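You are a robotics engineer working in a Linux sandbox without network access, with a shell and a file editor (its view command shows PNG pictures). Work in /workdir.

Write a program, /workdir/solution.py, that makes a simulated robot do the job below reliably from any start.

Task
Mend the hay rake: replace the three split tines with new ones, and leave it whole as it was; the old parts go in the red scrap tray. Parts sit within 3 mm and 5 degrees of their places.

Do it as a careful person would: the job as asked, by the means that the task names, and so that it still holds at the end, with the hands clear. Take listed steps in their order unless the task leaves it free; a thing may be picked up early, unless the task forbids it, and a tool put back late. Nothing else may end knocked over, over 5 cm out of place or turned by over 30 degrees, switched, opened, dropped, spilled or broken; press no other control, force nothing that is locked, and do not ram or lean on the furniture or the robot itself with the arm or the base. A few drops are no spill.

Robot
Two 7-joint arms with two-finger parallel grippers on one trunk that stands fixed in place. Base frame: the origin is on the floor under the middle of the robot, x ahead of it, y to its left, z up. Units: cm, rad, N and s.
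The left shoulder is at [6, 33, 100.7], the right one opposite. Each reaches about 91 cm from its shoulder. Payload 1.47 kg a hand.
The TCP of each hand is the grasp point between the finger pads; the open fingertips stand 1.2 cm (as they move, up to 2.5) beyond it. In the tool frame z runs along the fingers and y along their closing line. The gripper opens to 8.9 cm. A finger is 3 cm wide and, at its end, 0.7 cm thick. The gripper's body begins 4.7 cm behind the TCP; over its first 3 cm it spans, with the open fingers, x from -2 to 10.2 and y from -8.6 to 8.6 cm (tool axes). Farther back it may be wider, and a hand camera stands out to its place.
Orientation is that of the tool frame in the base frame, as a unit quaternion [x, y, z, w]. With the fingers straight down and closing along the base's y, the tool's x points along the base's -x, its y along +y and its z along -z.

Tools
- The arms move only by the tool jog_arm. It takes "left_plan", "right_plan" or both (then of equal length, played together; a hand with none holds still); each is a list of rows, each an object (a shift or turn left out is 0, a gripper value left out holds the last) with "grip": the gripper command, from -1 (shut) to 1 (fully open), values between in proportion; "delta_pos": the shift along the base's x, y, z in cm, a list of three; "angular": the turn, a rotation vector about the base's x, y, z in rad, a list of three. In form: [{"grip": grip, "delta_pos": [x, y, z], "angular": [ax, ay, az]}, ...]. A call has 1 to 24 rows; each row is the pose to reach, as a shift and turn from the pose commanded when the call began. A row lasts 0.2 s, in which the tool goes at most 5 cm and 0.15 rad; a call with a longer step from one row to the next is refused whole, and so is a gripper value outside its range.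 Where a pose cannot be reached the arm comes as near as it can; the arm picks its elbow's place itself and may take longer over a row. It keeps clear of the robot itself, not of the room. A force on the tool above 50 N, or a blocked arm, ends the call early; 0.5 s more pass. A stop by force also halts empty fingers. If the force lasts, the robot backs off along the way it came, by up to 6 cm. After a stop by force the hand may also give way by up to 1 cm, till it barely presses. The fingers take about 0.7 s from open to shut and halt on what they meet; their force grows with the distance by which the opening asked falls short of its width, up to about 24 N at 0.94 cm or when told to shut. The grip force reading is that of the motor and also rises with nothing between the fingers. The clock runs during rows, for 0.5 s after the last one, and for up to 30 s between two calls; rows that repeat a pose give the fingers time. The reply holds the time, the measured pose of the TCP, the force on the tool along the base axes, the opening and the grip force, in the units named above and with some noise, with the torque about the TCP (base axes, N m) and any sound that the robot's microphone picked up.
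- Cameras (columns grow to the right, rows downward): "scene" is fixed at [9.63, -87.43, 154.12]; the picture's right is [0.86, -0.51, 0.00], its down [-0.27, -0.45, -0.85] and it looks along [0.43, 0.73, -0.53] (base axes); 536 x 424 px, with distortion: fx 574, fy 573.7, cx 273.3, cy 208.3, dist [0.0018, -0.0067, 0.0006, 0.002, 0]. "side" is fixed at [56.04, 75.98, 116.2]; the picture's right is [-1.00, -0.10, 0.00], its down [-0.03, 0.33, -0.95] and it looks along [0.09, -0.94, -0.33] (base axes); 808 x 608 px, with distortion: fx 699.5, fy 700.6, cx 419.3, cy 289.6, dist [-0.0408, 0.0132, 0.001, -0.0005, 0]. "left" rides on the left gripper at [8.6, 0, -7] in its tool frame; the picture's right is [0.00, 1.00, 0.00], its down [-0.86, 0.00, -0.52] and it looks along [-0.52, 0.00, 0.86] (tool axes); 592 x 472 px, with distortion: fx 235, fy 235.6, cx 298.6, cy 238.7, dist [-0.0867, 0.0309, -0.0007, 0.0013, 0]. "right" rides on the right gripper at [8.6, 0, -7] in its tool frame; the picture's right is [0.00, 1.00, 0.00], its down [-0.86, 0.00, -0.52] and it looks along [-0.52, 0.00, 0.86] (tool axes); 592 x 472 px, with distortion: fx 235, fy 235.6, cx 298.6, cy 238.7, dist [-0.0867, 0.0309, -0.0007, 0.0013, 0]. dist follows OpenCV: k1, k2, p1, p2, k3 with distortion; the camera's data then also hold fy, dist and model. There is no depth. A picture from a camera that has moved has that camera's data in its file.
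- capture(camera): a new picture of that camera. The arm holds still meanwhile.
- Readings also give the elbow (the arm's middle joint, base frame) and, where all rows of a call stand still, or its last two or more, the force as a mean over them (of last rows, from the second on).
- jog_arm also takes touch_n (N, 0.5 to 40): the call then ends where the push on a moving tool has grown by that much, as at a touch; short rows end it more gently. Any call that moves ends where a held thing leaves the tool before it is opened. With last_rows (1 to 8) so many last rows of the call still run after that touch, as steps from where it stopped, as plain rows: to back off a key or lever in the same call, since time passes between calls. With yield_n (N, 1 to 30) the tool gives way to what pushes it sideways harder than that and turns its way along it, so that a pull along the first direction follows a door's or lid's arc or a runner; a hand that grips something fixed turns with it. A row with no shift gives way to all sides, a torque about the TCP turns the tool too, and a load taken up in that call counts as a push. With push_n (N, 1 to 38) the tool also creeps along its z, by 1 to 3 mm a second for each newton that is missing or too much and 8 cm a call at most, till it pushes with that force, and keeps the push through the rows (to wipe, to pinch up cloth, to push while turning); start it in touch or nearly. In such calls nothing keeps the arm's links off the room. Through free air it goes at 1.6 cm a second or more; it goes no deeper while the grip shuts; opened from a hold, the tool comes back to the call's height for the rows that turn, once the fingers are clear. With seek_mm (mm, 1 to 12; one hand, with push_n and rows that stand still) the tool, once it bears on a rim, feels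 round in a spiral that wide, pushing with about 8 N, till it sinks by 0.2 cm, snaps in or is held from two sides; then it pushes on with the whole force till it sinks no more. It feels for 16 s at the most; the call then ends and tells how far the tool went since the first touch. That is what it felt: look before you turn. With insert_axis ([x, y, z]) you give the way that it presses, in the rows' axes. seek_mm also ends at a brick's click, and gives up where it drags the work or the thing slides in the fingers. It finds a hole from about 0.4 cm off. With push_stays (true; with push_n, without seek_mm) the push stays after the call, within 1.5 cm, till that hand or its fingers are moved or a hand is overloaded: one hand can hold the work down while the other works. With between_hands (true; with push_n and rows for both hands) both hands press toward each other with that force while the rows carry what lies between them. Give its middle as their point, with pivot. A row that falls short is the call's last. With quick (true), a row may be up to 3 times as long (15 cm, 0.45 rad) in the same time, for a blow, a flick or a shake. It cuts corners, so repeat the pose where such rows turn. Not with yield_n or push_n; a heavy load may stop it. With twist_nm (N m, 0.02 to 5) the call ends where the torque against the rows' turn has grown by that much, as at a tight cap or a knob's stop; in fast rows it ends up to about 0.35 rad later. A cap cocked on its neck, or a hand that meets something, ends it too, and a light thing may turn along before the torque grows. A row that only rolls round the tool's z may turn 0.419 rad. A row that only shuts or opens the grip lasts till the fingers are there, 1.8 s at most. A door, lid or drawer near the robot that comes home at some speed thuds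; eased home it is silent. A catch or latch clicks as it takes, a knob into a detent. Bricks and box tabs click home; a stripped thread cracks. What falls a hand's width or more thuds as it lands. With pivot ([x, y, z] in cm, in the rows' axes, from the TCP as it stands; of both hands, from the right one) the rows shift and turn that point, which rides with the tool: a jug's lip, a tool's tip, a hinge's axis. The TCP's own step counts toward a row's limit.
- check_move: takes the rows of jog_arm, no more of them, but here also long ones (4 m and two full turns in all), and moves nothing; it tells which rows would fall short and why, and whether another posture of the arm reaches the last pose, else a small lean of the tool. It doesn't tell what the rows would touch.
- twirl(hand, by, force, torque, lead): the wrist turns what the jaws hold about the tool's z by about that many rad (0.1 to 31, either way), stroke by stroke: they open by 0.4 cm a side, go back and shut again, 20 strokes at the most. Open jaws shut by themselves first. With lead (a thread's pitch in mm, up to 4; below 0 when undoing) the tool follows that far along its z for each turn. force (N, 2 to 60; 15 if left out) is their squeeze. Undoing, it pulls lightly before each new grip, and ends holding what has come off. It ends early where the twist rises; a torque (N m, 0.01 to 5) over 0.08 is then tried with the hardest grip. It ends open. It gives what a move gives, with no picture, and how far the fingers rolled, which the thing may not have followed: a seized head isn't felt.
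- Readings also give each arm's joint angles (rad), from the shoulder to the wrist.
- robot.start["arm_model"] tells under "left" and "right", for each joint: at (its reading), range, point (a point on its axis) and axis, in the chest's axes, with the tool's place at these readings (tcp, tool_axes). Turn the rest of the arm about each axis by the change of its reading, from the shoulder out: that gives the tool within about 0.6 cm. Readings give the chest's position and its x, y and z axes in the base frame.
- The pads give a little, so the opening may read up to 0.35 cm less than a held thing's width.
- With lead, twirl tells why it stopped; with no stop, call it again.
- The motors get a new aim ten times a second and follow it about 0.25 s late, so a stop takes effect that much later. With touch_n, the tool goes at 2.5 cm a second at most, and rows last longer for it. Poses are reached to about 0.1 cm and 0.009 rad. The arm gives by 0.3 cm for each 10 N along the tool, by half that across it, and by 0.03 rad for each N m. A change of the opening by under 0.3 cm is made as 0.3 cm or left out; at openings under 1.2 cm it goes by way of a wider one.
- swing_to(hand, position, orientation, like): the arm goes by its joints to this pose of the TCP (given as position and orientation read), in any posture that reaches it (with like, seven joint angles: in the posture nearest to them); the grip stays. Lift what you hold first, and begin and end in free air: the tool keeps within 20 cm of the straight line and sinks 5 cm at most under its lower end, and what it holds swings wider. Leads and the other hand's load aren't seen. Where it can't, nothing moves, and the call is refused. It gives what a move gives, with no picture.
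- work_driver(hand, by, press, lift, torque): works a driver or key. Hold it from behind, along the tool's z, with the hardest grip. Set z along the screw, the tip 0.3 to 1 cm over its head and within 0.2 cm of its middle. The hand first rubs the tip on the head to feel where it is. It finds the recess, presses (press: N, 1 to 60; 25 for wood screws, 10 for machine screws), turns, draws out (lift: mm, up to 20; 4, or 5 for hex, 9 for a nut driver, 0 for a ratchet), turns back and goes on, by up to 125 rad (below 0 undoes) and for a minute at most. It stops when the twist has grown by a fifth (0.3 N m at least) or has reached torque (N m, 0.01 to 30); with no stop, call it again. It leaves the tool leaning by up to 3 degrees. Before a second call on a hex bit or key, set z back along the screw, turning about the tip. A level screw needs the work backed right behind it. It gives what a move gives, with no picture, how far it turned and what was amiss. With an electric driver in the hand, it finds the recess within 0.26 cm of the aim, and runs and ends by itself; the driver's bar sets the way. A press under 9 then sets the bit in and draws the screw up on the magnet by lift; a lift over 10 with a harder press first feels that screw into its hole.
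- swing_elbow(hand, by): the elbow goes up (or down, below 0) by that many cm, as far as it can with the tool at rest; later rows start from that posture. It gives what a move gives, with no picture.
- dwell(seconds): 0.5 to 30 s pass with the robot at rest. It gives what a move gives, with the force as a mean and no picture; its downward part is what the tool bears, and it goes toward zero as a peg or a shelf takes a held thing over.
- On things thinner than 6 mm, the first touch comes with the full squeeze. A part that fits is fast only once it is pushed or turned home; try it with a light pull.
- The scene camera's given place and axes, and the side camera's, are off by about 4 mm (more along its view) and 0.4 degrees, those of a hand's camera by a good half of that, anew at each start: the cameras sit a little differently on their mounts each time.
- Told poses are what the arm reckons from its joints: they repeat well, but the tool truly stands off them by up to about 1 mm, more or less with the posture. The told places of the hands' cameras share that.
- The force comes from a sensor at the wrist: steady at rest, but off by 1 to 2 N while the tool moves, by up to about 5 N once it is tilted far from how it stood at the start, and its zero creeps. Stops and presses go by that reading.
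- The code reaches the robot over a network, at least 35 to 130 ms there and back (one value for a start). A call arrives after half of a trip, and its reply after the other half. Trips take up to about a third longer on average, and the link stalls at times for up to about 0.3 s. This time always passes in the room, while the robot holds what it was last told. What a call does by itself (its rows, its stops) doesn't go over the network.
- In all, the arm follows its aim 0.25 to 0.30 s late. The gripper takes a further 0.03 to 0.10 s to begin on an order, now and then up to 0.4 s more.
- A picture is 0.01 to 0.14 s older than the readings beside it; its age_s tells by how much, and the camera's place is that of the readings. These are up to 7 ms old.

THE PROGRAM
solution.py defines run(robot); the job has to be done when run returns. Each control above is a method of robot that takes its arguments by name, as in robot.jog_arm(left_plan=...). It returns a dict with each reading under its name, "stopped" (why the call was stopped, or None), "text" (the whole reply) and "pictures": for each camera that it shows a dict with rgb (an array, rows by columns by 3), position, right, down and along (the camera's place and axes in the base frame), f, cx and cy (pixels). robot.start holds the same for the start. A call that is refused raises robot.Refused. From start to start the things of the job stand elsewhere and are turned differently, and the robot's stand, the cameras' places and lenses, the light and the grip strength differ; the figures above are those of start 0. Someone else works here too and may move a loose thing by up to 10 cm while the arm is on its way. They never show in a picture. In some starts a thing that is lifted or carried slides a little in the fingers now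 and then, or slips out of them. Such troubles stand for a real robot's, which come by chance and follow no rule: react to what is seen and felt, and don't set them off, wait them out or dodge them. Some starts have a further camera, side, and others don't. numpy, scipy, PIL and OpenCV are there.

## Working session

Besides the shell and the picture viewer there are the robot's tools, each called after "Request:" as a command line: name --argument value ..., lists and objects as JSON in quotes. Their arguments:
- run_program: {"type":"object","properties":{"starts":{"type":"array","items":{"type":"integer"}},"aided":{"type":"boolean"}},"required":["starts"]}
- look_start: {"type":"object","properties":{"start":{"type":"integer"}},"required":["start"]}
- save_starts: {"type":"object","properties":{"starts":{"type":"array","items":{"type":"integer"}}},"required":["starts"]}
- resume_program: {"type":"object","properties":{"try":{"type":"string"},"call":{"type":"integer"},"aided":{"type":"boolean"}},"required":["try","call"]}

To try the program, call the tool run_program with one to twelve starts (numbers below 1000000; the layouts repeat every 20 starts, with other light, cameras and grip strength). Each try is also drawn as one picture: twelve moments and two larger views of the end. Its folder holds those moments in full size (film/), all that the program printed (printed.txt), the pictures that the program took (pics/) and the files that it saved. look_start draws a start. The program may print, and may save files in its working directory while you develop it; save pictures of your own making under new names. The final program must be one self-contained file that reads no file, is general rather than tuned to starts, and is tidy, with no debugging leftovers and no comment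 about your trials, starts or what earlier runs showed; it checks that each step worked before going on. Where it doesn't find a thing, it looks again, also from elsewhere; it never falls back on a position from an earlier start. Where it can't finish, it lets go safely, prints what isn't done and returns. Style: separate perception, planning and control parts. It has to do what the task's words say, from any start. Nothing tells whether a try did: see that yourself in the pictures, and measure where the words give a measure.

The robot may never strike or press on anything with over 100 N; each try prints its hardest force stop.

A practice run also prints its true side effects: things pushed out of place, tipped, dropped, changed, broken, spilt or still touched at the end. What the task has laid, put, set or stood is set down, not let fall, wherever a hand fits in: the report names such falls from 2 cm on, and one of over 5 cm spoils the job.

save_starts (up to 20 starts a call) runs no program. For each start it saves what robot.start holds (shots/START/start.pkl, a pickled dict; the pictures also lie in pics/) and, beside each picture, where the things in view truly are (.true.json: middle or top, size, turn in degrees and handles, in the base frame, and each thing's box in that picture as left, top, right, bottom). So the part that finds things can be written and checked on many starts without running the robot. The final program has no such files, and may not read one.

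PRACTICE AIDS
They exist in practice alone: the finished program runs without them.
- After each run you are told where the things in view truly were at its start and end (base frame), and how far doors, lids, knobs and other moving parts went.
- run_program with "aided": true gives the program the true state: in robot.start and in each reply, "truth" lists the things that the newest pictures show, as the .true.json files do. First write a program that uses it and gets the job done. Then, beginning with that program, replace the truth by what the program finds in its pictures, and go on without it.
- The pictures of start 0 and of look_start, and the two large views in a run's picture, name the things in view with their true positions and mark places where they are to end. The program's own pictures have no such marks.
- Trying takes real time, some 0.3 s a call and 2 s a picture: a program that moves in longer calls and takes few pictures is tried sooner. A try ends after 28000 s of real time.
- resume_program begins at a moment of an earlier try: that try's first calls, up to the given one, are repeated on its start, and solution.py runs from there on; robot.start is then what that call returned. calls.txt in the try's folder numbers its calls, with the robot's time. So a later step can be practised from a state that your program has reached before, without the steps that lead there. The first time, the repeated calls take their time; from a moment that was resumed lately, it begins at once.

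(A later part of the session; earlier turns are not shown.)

Request:
run_program --starts '[164,165,166,167,168,169,170,171,172,173,174,175]'

```text
start 164: the program ran to its end; ended at 348 s after 240 calls; force stops 0; side effects: none; picture: runs/019_start164/film.png
truly, at the start (base frame, cm): ash tine middle [45.9, 24.7, 82.5], turned -93.0 degrees; ash tine middle [53.8, 40.9, 80.3], turned -75.0 degrees; ash tine middle [45.4, 13.5, 82.5], turned -93.0 degrees; ash tine middle [45.1, 8.0, 82.5], turned -93.0 degrees; ash tine middle [44.8, 2.4, 82.5], turned -93.0 degrees; ash tine middle [55.1, 36.1, 80.3], turned -75.0 degrees; ash tine middle [56.4, 31.3, 80.3], turned -75.0 degrees; ash tine middle [44.1, -14.4, 82.5], turned -93.0 degrees; ash tine middle [43.8, -20.0, 82.5], turned -93.0 degrees; split tine middle [45.6, 19.1, 82.5], turned -93.0 degrees; split tine middle [44.6, -3.2, 82.5], turned -93.0 degrees; split tine middle [44.3, -8.8, 82.5], turned -93.0 degrees; red scrap tray top [54.9, -28.1, 74.4], turned -93.0 degrees; red scrap tray middle [54.9, -28.1, 75.5], turned -93.0 degrees; tine block middle [55.1, 36.1, 75.5], turned -75.0 degrees; hay rake leaflet middle [77.5, -0.1, 87.3], turned -100.0 degrees
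truly, at the end (base frame, cm): ash tine middle [45.9, 24.7, 82.5], turned -93.0 degrees; ash tine middle [45.6, 19.1, 82.5], turned -94.0 degrees; ash tine middle [45.4, 13.5, 82.5], turned -93.0 degrees; ash tine middle [45.1, 8.0, 82.5], turned -93.0 degrees; ash tine middle [44.8, 2.4, 82.5], turned -93.0 degrees; ash tine middle [44.6, -3.2, 82.5], turned -102.0 degrees; ash tine middle [44.3, -8.8, 82.5], turned -101.0 degrees; ash tine middle [44.1, -14.4, 82.5], turned -93.0 degrees; ash tine middle [43.8, -20.0, 82.5], turned -93.0 degrees; split tine middle [53.8, -30.5, 75.1], turned 179.0 degrees; split tine middle [58.3, -25.8, 75.1], turned 177.0 degrees; split tine middle [51.7, -25.5, 75.1], turned 177.0 degrees; red scrap tray top [54.9, -28.1, 74.4], turned -93.0 degrees; tine block middle [55.1, 36.1, 75.5], turned -75.0 degrees; red scrap tray middle [54.9, -28.1, 75.5], turned -93.0 degrees
The rake is mended.

start 165: the program ran to its end; ended at 352 s after 248 calls; force stops 0; side effects: none; picture: runs/019_start165/film.png
truly, at the start (base frame, cm): ash tine middle [49.9, 33.1, 82.5], turned -92.0 degrees; ash tine middle [56.8, 44.6, 80.3], turned -61.0 degrees; ash tine middle [49.5, 21.9, 82.5], turned -92.0 degrees; ash tine middle [49.3, 16.3, 82.5], turned -92.0 degrees; ash tine middle [49.1, 10.7, 82.5], turned -92.0 degrees; ash tine middle [59.1, 40.2, 80.3], turned -61.0 degrees; ash tine middle [61.5, 35.8, 80.3], turned -61.0 degrees; ash tine middle [48.4, -6.0, 82.5], turned -92.0 degrees; ash tine middle [48.2, -11.6, 82.5], turned -92.0 degrees; split tine middle [49.7, 27.5, 82.5], turned -92.0 degrees; split tine middle [48.9, 5.2, 82.5], turned -92.0 degrees; split tine middle [48.7, -0.4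, 82.5], turned -92.0 degrees; red scrap tray top [59.5, -19.6, 74.4], turned -92.0 degrees; tine block middle [59.1, 40.2, 75.5], turned -61.0 degrees; red scrap tray middle [59.5, -19.6, 75.5], turned -92.0 degrees; hay rake leaflet middle [81.3, -2.7, 87.3], turned -101.0 degrees
truly, at the end (base frame, cm): ash tine middle [49.9, 33.1, 82.5], turned -92.0 degrees; ash tine middle [49.7, 27.5, 82.5], turned -102.0 degrees; ash tine middle [49.5, 21.9, 82.5], turned -92.0 degrees; ash tine middle [49.3, 16.3, 82.5], turned -92.0 degrees; ash tine middle [49.1, 10.7, 82.5], turned -92.0 degrees; ash tine middle [48.9, 5.2, 82.5], turned -95.0 degrees; ash tine middle [48.7, -0.4, 82.5], turned -73.0 degrees; ash tine middle [48.4, -6.0, 82.5], turned -92.0 degrees; ash tine middle [48.2, -11.6, 82.5], turned -92.0 degrees; split tine middle [59.0, -22.0, 75.1], turned 178.0 degrees; split tine middle [56.5, -16.9, 75.1], turned 179.0 degrees; split tine middle [62.6, -17.2, 75.1], turned 178.0 degrees; red scrap tray top [59.5, -19.6, 74.4], turned -92.0 degrees; tine block middle [59.2, 40.2, 75.5], turned -62.0 degrees
The rake is mended.

start 166: the program ran to its end; ended at 381 s after 244 calls; force stops 0; side effects: none; picture: runs/019_start166/film.png
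truly, at the start (base frame, cm): ash tine middle [48.2, 28.5, 82.5], turned -87.0 degrees; ash tine middle [56.1, 34.8, 80.3], turned -50.0 degrees; ash tine middle [48.8, 17.3, 82.5], turned -87.0 degrees; ash tine middle [49.1, 11.7, 82.5], turned -87.0 degrees; ash tine middle [49.3, 6.1, 82.5], turned -87.0 degrees; ash tine middle [59.4, 31.0, 80.3], turned -50.0 degrees; ash tine middle [62.6, 27.2, 80.3], turned -50.0 degrees; ash tine middle [50.2, -10.6, 82.5], turned -87.0 degrees; ash tine middle [50.5, -16.2, 82.5], turned -87.0 degrees; split tine middle [48.5, 22.9, 82.5], turned -87.0 degrees; split tine middle [49.6, 0.5, 82.5], turned -87.0 degrees; split tine middle [49.9, -5.1, 82.5], turned -87.0 degrees; red scrap tray top [62.3, -23.3, 74.4], turned -87.0 degrees; red scrap tray middle [62.3, -23.3, 75.5], turned -87.0 degrees; tine block middle [59.4, 31.0, 75.5], turned -50.0 degrees
truly, at the end (base frame, cm): ash tine middle [48.2, 28.5, 82.5], turned -87.0 degrees; ash tine middle [48.5, 22.9, 82.5], turned -97.0 degrees; ash tine middle [48.8, 17.3, 82.5], turned -87.0 degrees; ash tine middle [49.1, 11.7, 82.5], turned -87.0 degrees; ash tine middle [49.3, 6.1, 82.5], turned -87.0 degrees; ash tine middle [49.6, 0.5, 82.5], turned -95.0 degrees; ash tine middle [49.9, -5.1, 82.5], turned -44.0 degrees; ash tine middle [50.2, -10.6, 82.5], turned -87.0 degrees; ash tine middle [50.5, -16.2, 82.5], turned -87.0 degrees; split tine middle [62.2, -25.6, 75.1], turned -177.0 degrees; split tine middle [59.5, -20.9, 75.1], turned -178.0 degrees; split tine middle [64.5, -20.7, 75.1], turned -178.0 degrees; red scrap tray top [62.3, -23.3, 74.4], turned -87.0 degrees; tine block middle [59.4, 31.0, 75.5], turned -50.0 degrees
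The rake is mended.

start 167: the program ran to its end; ended at 454 s after 301 calls; force stops 0; side effects: none; picture: runs/019_start167/film.png
truly, at the start (base frame, cm): ash tine middle [53.1, 22.1, 82.5], turned -96.0 degrees; ash tine middle [62.1, 29.7, 80.3], turned -88.0 degrees; ash tine middle [51.9, 10.9, 82.5], turned -96.0 degrees; ash tine middle [51.2, 5.4, 82.5], turned -96.0 degrees; ash tine middle [50.6, -0.2, 82.5], turned -96.0 degrees; ash tine middle [62.2, 24.7, 80.3], turned -88.0 degrees; ash tine middle [62.4, 19.8, 80.3], turned -88.0 degrees; ash tine middle [48.7, -16.9, 82.5], turned -96.0 degrees; ash tine middle [48.1, -22.4, 82.5], turned -96.0 degrees; split tine middle [52.5, 16.5, 82.5], turned -96.0 degrees; split tine middle [50.0, -5.7, 82.5], turned -96.0 degrees; split tine middle [49.4, -11.3, 82.5], turned -96.0 degrees; red scrap tray top [58.7, -31.3, 74.4], turned -96.0 degrees; red scrap tray middle [58.7, -31.3, 75.5], turned -96.0 degrees; tine block middle [62.2, 24.7, 75.5], turned -88.0 degrees
truly, at the end (base frame, cm): ash tine middle [53.1, 22.1, 82.5], turned -96.0 degrees; ash tine middle [49.4, -11.3, 82.5], turned -136.0 degrees; ash tine middle [51.9, 10.9, 82.5], turned -96.0 degrees; ash tine middle [51.2, 5.4, 82.5], turned -96.0 degrees; ash tine middle [50.6, -0.2, 82.5], turned -96.0 degrees; ash tine middle [52.5, 16.5, 82.5], turned -109.0 degrees; ash tine middle [50.0, -5.7, 82.5], turned -107.0 degrees; ash tine middle [48.7, -16.9, 82.5], turned -96.0 degrees; ash tine middle [48.1, -22.4, 82.5], turned -96.0 degrees; split tine middle [58.6, -28.6, 75.1], turned 174.0 degrees; split tine middle [63.8, -29.2, 75.1], turned -2.0 degrees; split tine middle [55.9, -28.5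, 75.1], turned 173.0 degrees; red scrap tray top [58.8, -31.3, 74.4], turned -96.0 degrees; red scrap tray middle [58.8, -31.3, 75.5], turned -96.0 degrees; tine block middle [62.3, 24.7, 75.5], turned -88.0 degrees
discard: the right hand did not get there (stopped in row 15 (right hand): the held thing left the tool; the commanded pose is now the measured one)
The rake is mended.

start 168: the program ran to its end; ended at 376 s after 247 calls; force stops 0; side effects: none; picture: runs/019_start168/film.png
truly, at the start (base frame, cm): ash tine middle [44.0, 21.6, 82.5], turned -92.0 degrees; ash tine middle [62.3, 21.2, 80.3], turned -76.0 degrees; ash tine middle [43.7, 10.4, 82.5], turned -92.0 degrees; ash tine middle [43.5, 4.8, 82.5], turned -92.0 degrees; ash tine middle [43.4, -0.8, 82.5], turned -92.0 degrees; ash tine middle [63.5, 16.4, 80.3], turned -76.0 degrees; ash tine middle [64.8, 11.6, 80.3], turned -76.0 degrees; ash tine middle [42.9, -17.6, 82.5], turned -92.0 degrees; ash tine middle [42.7, -23.2, 82.5], turned -92.0 degrees; split tine middle [43.8, 16.0, 82.5], turned -92.0 degrees; split tine middle [43.2, -6.4, 82.5], turned -92.0 degrees; split tine middle [43.0, -12.0, 82.5], turned -92.0 degrees; red scrap tray top [54.0, -31.1, 74.4], turned -92.0 degrees; tine block middle [63.5, 16.4, 75.5], turned -76.0 degrees; red scrap tray middle [54.0, -31.1, 75.5], turned -92.0 degrees; hay rake leaflet middle [81.9, -3.7, 87.3], turned -91.0 degrees
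truly, at the end (base frame, cm): ash tine middle [44.0, 21.6, 82.5], turned -92.0 degrees; ash tine middle [43.8, 16.0, 82.5], turned -99.0 degrees; ash tine middle [43.7, 10.4, 82.5], turned -92.0 degrees; ash tine middle [43.5, 4.8, 82.5], turned -92.0 degrees; ash tine middle [43.4, -0.8, 82.5], turned -92.0 degrees; ash tine middle [43.2, -6.4, 82.5], turned -97.0 degrees; ash tine middle [43.0, -12.0, 82.5], turned -56.0 degrees; ash tine middle [42.9, -17.6, 82.5], turned -92.0 degrees; ash tine middle [42.7, -23.2, 82.5], turned -92.0 degrees; split tine middle [54.7, -33.5, 75.1], turned 178.0 degrees; split tine middle [56.9, -28.7, 75.1], turned 180.0 degrees; split tine middle [51.7, -28.5, 75.1], turned 179.0 degrees; red scrap tray top [54.2, -31.1, 74.4], turned -92.0 degrees; red scrap tray middle [54.2, -31.1, 75.5], turned -92.0 degrees
The rake is mended.

start 169: the program ran to its end; ended at 367 s after 240 calls; force stops 0; side effects: none; picture: runs/019_start169/film.png
truly, at the start (base frame, cm): ash tine middle [46.0, 29.0, 82.5], turned -86.0 degrees; ash tine middle [60.0, 44.5, 80.3], turned -113.0 degrees; ash tine middle [46.8, 17.8, 82.5], turned -86.0 degrees; ash tine middle [47.3, 12.2, 82.5], turned -86.0 degrees; ash tine middle [47.7, 6.6, 82.5], turned -86.0 degrees; ash tine middle [58.0, 39.9, 80.3], turned -113.0 degrees; ash tine middle [56.0, 35.4, 80.3], turned -113.0 degrees; ash tine middle [49.0, -10.1, 82.5], turned -86.0 degrees; ash tine middle [49.4, -15.7, 82.5], turned -86.0 degrees; split tine middle [46.4, 23.4, 82.5], turned -86.0 degrees; split tine middle [48.1, 1.1, 82.5], turned -86.0 degrees; split tine middle [48.6, -4.5, 82.5], turned -86.0 degrees; red scrap tray top [61.5,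 -22.4, 74.4], turned -86.0 degrees; tine block middle [58.0, 39.9, 75.5], turned -113.0 degrees; red scrap tray middle [61.5, -22.4, 75.5], turned -86.0 degrees
truly, at the end (base frame, cm): ash tine middle [46.0, 29.0, 82.5], turned -86.0 degrees; ash tine middle [48.1, 1.1, 82.5], turned -123.0 degrees; ash tine middle [46.8, 17.8, 82.5], turned -86.0 degrees; ash tine middle [47.3, 12.2, 82.5], turned -86.0 degrees; ash tine middle [47.7, 6.6, 82.5], turned -86.0 degrees; ash tine middle [46.4, 23.4, 82.5], turned -116.0 degrees; ash tine middle [48.6, -4.5, 82.5], turned -127.0 degrees; ash tine middle [49.0, -10.1, 82.5], turned -86.0 degrees; ash tine middle [49.4, -15.7, 82.5], turned -86.0 degrees; split tine middle [61.7, -24.7, 75.1], turned -176.0 degrees; split tine middle [58.6, -20.3, 75.1], turned -174.0 degrees; split tine middle [63.8, -19.6, 75.1], turned -176.0 degrees; red scrap tray top [61.5, -22.4, 74.4], turned -86.0 degrees; tine block middle [58.0, 39.9, 75.5], turned -113.0 degrees
The rake is mended.

start 170: the program ran to its end; ended at 384 s after 252 calls; force stops 0; side effects: none; picture: runs/019_start170/film.png
truly, at the start (base frame, cm): ash tine middle [54.5, 30.2, 82.5], turned -87.0 degrees; ash tine middle [69.4, 28.8, 80.3], turned -68.0 degrees; ash tine middle [55.1, 19.0, 82.5], turned -87.0 degrees; ash tine middle [55.4, 13.4, 82.5], turned -87.0 degrees; ash tine middle [55.7, 7.9, 82.5], turned -87.0 degrees; ash tine middle [71.3, 24.1, 80.3], turned -68.0 degrees; ash tine middle [73.2, 19.5, 80.3], turned -68.0 degrees; ash tine middle [56.7, -8.9, 82.5], turned -87.0 degrees; ash tine middle [57.0, -14.5, 82.5], turned -87.0 degrees; split tine middle [54.8, 24.6, 82.5], turned -87.0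 degrees; split tine middle [56.1, 2.3, 82.5], turned -87.0 degrees; split tine middle [56.4, -3.3, 82.5], turned -87.0 degrees; red scrap tray top [68.8, -21.5, 74.4], turned -87.0 degrees; red scrap tray middle [68.8, -21.5, 75.5], turned -87.0 degrees; tine block middle [71.3, 24.1, 75.5], turned -68.0 degrees
truly, at the end (base frame, cm): ash tine middle [54.5, 30.2, 82.5], turned -87.0 degrees; ash tine middle [54.8, 24.6, 82.5], turned -93.0 degrees; ash tine middle [55.1, 19.0, 82.5], turned -87.0 degrees; ash tine middle [55.4, 13.4, 82.5], turned -87.0 degrees; ash tine middle [55.7, 7.9, 82.5], turned -87.0 degrees; ash tine middle [56.4, -3.3, 82.5], turned -57.0 degrees; ash tine middle [56.1, 2.3, 82.5], turned -88.0 degrees; ash tine middle [56.7, -8.9, 82.5], turned -87.0 degrees; ash tine middle [57.0, -14.5, 82.5], turned -87.0 degrees; split tine middle [69.6, -23.9, 75.1], turned -177.0 degrees; split tine middle [71.3, -18.9, 75.1], turned -177.0 degrees; split tine middle [66.2, -19.0, 75.1], turned -176.0 degrees; red scrap tray top [68.8, -21.5, 74.4], turned -87.0 degrees
The rake is mended.

start 171: the program ran to its end; ended at 367 s after 240 calls; force stops 0; side effects: none; picture: runs/019_start171/film.png
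truly, at the start (base frame, cm): ash tine middle [42.4, 25.3, 82.5], turned -85.0 degrees; ash tine middle [51.0, 41.1, 80.3], turned -89.0 degrees; ash tine middle [43.3, 14.1, 82.5], turned -85.0 degrees; ash tine middle [43.8, 8.5, 82.5], turned -85.0 degrees; ash tine middle [44.2, 3.0, 82.5], turned -85.0 degrees; ash tine middle [51.1, 36.1, 80.3], turned -89.0 degrees; ash tine middle [51.2, 31.1, 80.3], turned -89.0 degrees; ash tine middle [45.6, -13.8, 82.5], turned -85.0 degrees; ash tine middle [46.1, -19.4, 82.5], turned -85.0 degrees; split tine middle [42.8, 19.7, 82.5], turned -85.0 degrees; split tine middle [44.7, -2.6, 82.5], turned -85.0 degrees; split tine middle [45.1, -8.2, 82.5], turned -85.0 degrees; red scrap tray top [58.1, -26.0, 74.4], turned -85.0 degrees; tine block middle [51.1, 36.1, 75.5], turned -89.0 degrees; hay rake leaflet middle [73.6, 14.7, 87.3], turned -90.0 degrees; red scrap tray middle [58.1, -26.0, 75.5], turned -85.0 degrees
truly, at the end (base frame, cm): ash tine middle [42.4, 25.3, 82.5], turned -85.0 degrees; ash tine middle [44.7, -2.6, 82.5], turned -91.0 degrees; ash tine middle [43.3, 14.1, 82.5], turned -85.0 degrees; ash tine middle [43.8, 8.5, 82.5], turned -85.0 degrees; ash tine middle [44.2, 3.0, 82.5], turned -85.0 degrees; ash tine middle [42.8, 19.7, 82.5], turned -95.0 degrees; ash tine middle [45.1, -8.2, 82.5], turned -90.0 degrees; ash tine middle [45.6, -13.8, 82.5], turned -85.0 degrees; ash tine middle [46.1, -19.4, 82.5], turned -85.0 degrees; split tine middle [58.6, -28.4, 75.1], turned -176.0 degrees; split tine middle [60.6, -23.4, 75.1], turned -177.0 degrees; split tine middle [55.6, -23.6, 75.1], turned -176.0 degrees; red scrap tray top [58.2, -26.0, 74.4], turned -85.0 degrees; tine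 block middle [51.1, 36.1, 75.5], turned -89.0 degrees; red scrap tray middle [58.2, -26.0, 75.5], turned -85.0 degrees
The rake is mended.

start 172: the program ran to its end; ended at 382 s after 248 calls; force stops 0; side effects: none; picture: runs/019_start172/film.png
truly, at the start (base frame, cm): ash tine middle [50.0, 25.3, 82.5], turned -93.0 degrees; ash tine middle [59.9, 34.7, 80.3], turned -106.0 degrees; ash tine middle [49.5, 14.1, 82.5], turned -93.0 degrees; ash tine middle [49.3, 8.5, 82.5], turned -93.0 degrees; ash tine middle [49.0, 2.9, 82.5], turned -93.0 degrees; ash tine middle [58.6, 29.9, 80.3], turned -106.0 degrees; ash tine middle [57.2, 25.1, 80.3], turned -106.0 degrees; ash tine middle [48.3, -13.8, 82.5], turned -93.0 degrees; ash tine middle [48.0, -19.4, 82.5], turned -93.0 degrees; split tine middle [49.8, 19.7, 82.5], turned -93.0 degrees; split tine middle [48.8, -2.7, 82.5], turned -93.0 degrees; split tine middle [48.5, -8.3, 82.5], turned -93.0 degrees; red scrap tray top [59.2, -27.5, 74.4], turned -93.0 degrees; red scrap tray middle [59.2, -27.5, 75.5], turned -93.0 degrees
truly, at the end (base frame, cm): ash tine middle [50.0, 25.3, 82.5], turned -93.0 degrees; ash tine middle [49.8, 19.7, 82.5], turned -106.0 degrees; ash tine middle [49.5, 14.1, 82.5], turned -93.0 degrees; ash tine middle [49.3, 8.5, 82.5], turned -93.0 degrees; ash tine middle [49.0, 2.9, 82.5], turned -93.0 degrees; ash tine middle [48.8, -2.7, 82.5], turned -123.0 degrees; ash tine middle [48.5, -8.3, 82.5], turned -132.0 degrees; ash tine middle [48.3, -13.8, 82.5], turned -93.0 degrees; ash tine middle [48.0, -19.4, 82.5], turned -93.0 degrees; split tine middle [57.8, -29.9, 75.1], turned 176.0 degrees; split tine middle [62.4, -25.1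, 75.1], turned 176.0 degrees; split tine middle [56.2, -24.9, 75.1], turned 175.0 degrees; red scrap tray top [59.2, -27.5, 74.4], turned -93.0 degrees; tine block middle [58.6, 29.9, 75.5], turned -106.0 degrees; red scrap tray middle [59.2, -27.5, 75.5], turned -93.0 degrees
The rake is mended.

start 173: the program ran to its end; ended at 379 s after 248 calls; force stops 0; side effects: none; picture: runs/019_start173/film.png
truly, at the start (base frame, cm): ash tine middle [51.0, 36.6, 82.5], turned -89.0 degrees; ash tine middle [58.8, 45.1, 80.3], turned -52.0 degrees; ash tine middle [51.2, 25.4, 82.5], turned -89.0 degrees; ash tine middle [51.3, 19.8, 82.5], turned -89.0 degrees; ash tine middle [51.4, 14.2, 82.5], turned -89.0 degrees; ash tine middle [61.9, 41.2, 80.3], turned -52.0 degrees; ash tine middle [65.0, 37.2, 80.3], turned -52.0 degrees; ash tine middle [51.7, -2.5, 82.5], turned -89.0 degrees; ash tine middle [51.8, -8.1, 82.5], turned -89.0 degrees; split tine middle [51.1, 31.0, 82.5], turned -89.0 degrees; split tine middle [51.5, 8.6, 82.5], turned -89.0 degrees; split tine middle [51.6, 3.0, 82.5], turned -89.0 degrees; red scrap tray top [63.5, -15.5, 74.4], turned -89.0 degrees; tine block middle [61.9, 41.2, 75.5], turned -52.0 degrees; red scrap tray middle [63.5, -15.5, 75.5], turned -89.0 degrees
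truly, at the end (base frame, cm): ash tine middle [51.0, 36.6, 82.5], turned -89.0 degrees; ash tine middle [51.1, 31.0, 82.5], turned -98.0 degrees; ash tine middle [51.2, 25.4, 82.5], turned -89.0 degrees; ash tine middle [51.3, 19.8, 82.5], turned -89.0 degrees; ash tine middle [51.4, 14.2, 82.5], turned -89.0 degrees; ash tine middle [51.5, 8.6, 82.5], turned -90.0 degrees; ash tine middle [51.6, 3.0, 82.5], turned -60.0 degrees; ash tine middle [51.7, -2.5, 82.5], turned -89.0 degrees; ash tine middle [51.8, -8.1, 82.5], turned -89.0 degrees; split tine middle [63.4, -17.9, 75.1], turned -179.0 degrees; split tine middle [61.0, -13.0, 75.1], turned -179.0 degrees; split tine middle [65.9, -13.0, 75.1], turned -179.0 degrees; red scrap tray top [63.5, -15.5, 74.4], turned -89.0 degrees; tine block middle [62.0, 41.2, 75.5], turned -52.0 degrees
The rake is mended.

start 174: the program ran to its end; ended at 390 s after 258 calls; force stops 0; side effects: none; picture: runs/019_start174/film.png
truly, at the start (base frame, cm): ash tine middle [42.2, 29.2, 82.5], turned -85.0 degrees; ash tine middle [52.7, 28.3, 80.3], turned -72.0 degrees; ash tine middle [43.2, 18.0, 82.5], turned -85.0 degrees; ash tine middle [43.8, 12.5, 82.5], turned -85.0 degrees; ash tine middle [44.3, 6.9, 82.5], turned -85.0 degrees; ash tine middle [54.3, 23.5, 80.3], turned -72.0 degrees; ash tine middle [55.9, 18.8, 80.3], turned -72.0 degrees; ash tine middle [45.9, -9.8, 82.5], turned -85.0 degrees; ash tine middle [46.4, -15.4, 82.5], turned -85.0 degrees; split tine middle [42.7, 23.6, 82.5], turned -85.0 degrees; split tine middle [44.8, 1.3, 82.5], turned -85.0 degrees; split tine middle [45.3, -4.3, 82.5], turned -85.0 degrees; red scrap tray top [58.6, -21.9, 74.4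], turned -85.0 degrees; tine block middle [54.3, 23.5, 75.5], turned -72.0 degrees; red scrap tray middle [58.6, -21.9, 75.5], turned -85.0 degrees; hay rake leaflet middle [78.2, 10.2, 87.3], turned -75.0 degrees
truly, at the end (base frame, cm): ash tine middle [42.2, 29.2, 82.5], turned -85.0 degrees; ash tine middle [42.7, 23.6, 82.5], turned -90.0 degrees; ash tine middle [43.2, 18.0, 82.5], turned -85.0 degrees; ash tine middle [43.8, 12.5, 82.5], turned -85.0 degrees; ash tine middle [44.3, 6.9, 82.5], turned -85.0 degrees; ash tine middle [44.8, 1.3, 82.5], turned -91.0 degrees; ash tine middle [45.3, -4.3, 82.5], turned -51.0 degrees; ash tine middle [45.9, -9.8, 82.5], turned -85.0 degrees; ash tine middle [46.4, -15.4, 82.5], turned -85.0 degrees; split tine middle [58.9, -24.3, 75.1], turned -175.0 degrees; split tine middle [61.2, -19.1, 75.1], turned -176.0 degrees; split tine middle [55.8, -19.6, 75.1], turned -175.0 degrees; red scrap tray top [58.5, -21.9, 74.4], turned -85.0 degrees; tine block middle [54.3, 23.5, 75.5], turned -72.0 degrees; red scrap tray middle [58.5, -21.9, 75.5], turned -85.0 degrees
The rake is mended.

start 175: the program ran to its end; ended at 387 s after 257 calls; force stops 0; side effects: none; picture: runs/019_start175/film.png
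truly, at the start (base frame, cm): ash tine middle [42.7, 39.3, 82.5], turned -87.0 degrees; ash tine middle [53.5, 55.0, 80.3], turned -104.0 degrees; ash tine middle [43.3, 28.2, 82.5], turned -87.0 degrees; ash tine middle [43.7, 22.6, 82.5], turned -87.0 degrees; ash tine middle [44.0, 17.0, 82.5], turned -87.0 degrees; ash tine middle [52.3, 50.2, 80.3], turned -104.0 degrees; ash tine middle [51.1, 45.3, 80.3], turned -104.0 degrees; ash tine middle [44.9, 0.2, 82.5], turned -87.0 degrees; ash tine middle [45.3, -5.4, 82.5], turned -87.0 degrees; split tine middle [43.0, 33.7, 82.5], turned -87.0 degrees; split tine middle [44.3, 11.4, 82.5], turned -87.0 degrees; split tine middle [44.6, 5.8, 82.5], turned -87.0 degrees; red scrap tray top [57.2, -12.3, 74.4], turned -87.0 degrees; tine block middle [52.3, 50.2, 75.5], turned -104.0 degrees; red scrap tray middle [57.2, -12.3, 75.5], turned -87.0 degrees; hay rake leaflet middle [77.7, 29.2, 87.3], turned -93.0 degrees
truly, at the end (base frame, cm): ash tine middle [42.7, 39.3, 82.5], turned -87.0 degrees; ash tine middle [43.0, 33.7, 82.5], turned -125.0 degrees; ash tine middle [43.3, 28.2, 82.5], turned -87.0 degrees; ash tine middle [43.7, 22.6, 82.5], turned -87.0 degrees; ash tine middle [44.0, 17.0, 82.5], turned -87.0 degrees; ash tine middle [44.3, 11.4, 82.5], turned -124.0 degrees; ash tine middle [44.6, 5.8, 82.5], turned -123.0 degrees; ash tine middle [44.9, 0.2, 82.5], turned -87.0 degrees; ash tine middle [45.3, -5.4, 82.5], turned -87.0 degrees; split tine middle [57.0, -14.9, 75.1], turned -176.0 degrees; split tine middle [53.9, -10.1, 75.1], turned -174.0 degrees; split tine middle [59.6, -9.7, 75.1], turned -177.0 degrees; red scrap tray top [57.2, -12.3, 74.4], turned -87.0 degrees; tine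 block middle [52.3, 50.2, 75.5], turned -104.0 degrees
The rake is mended.
```

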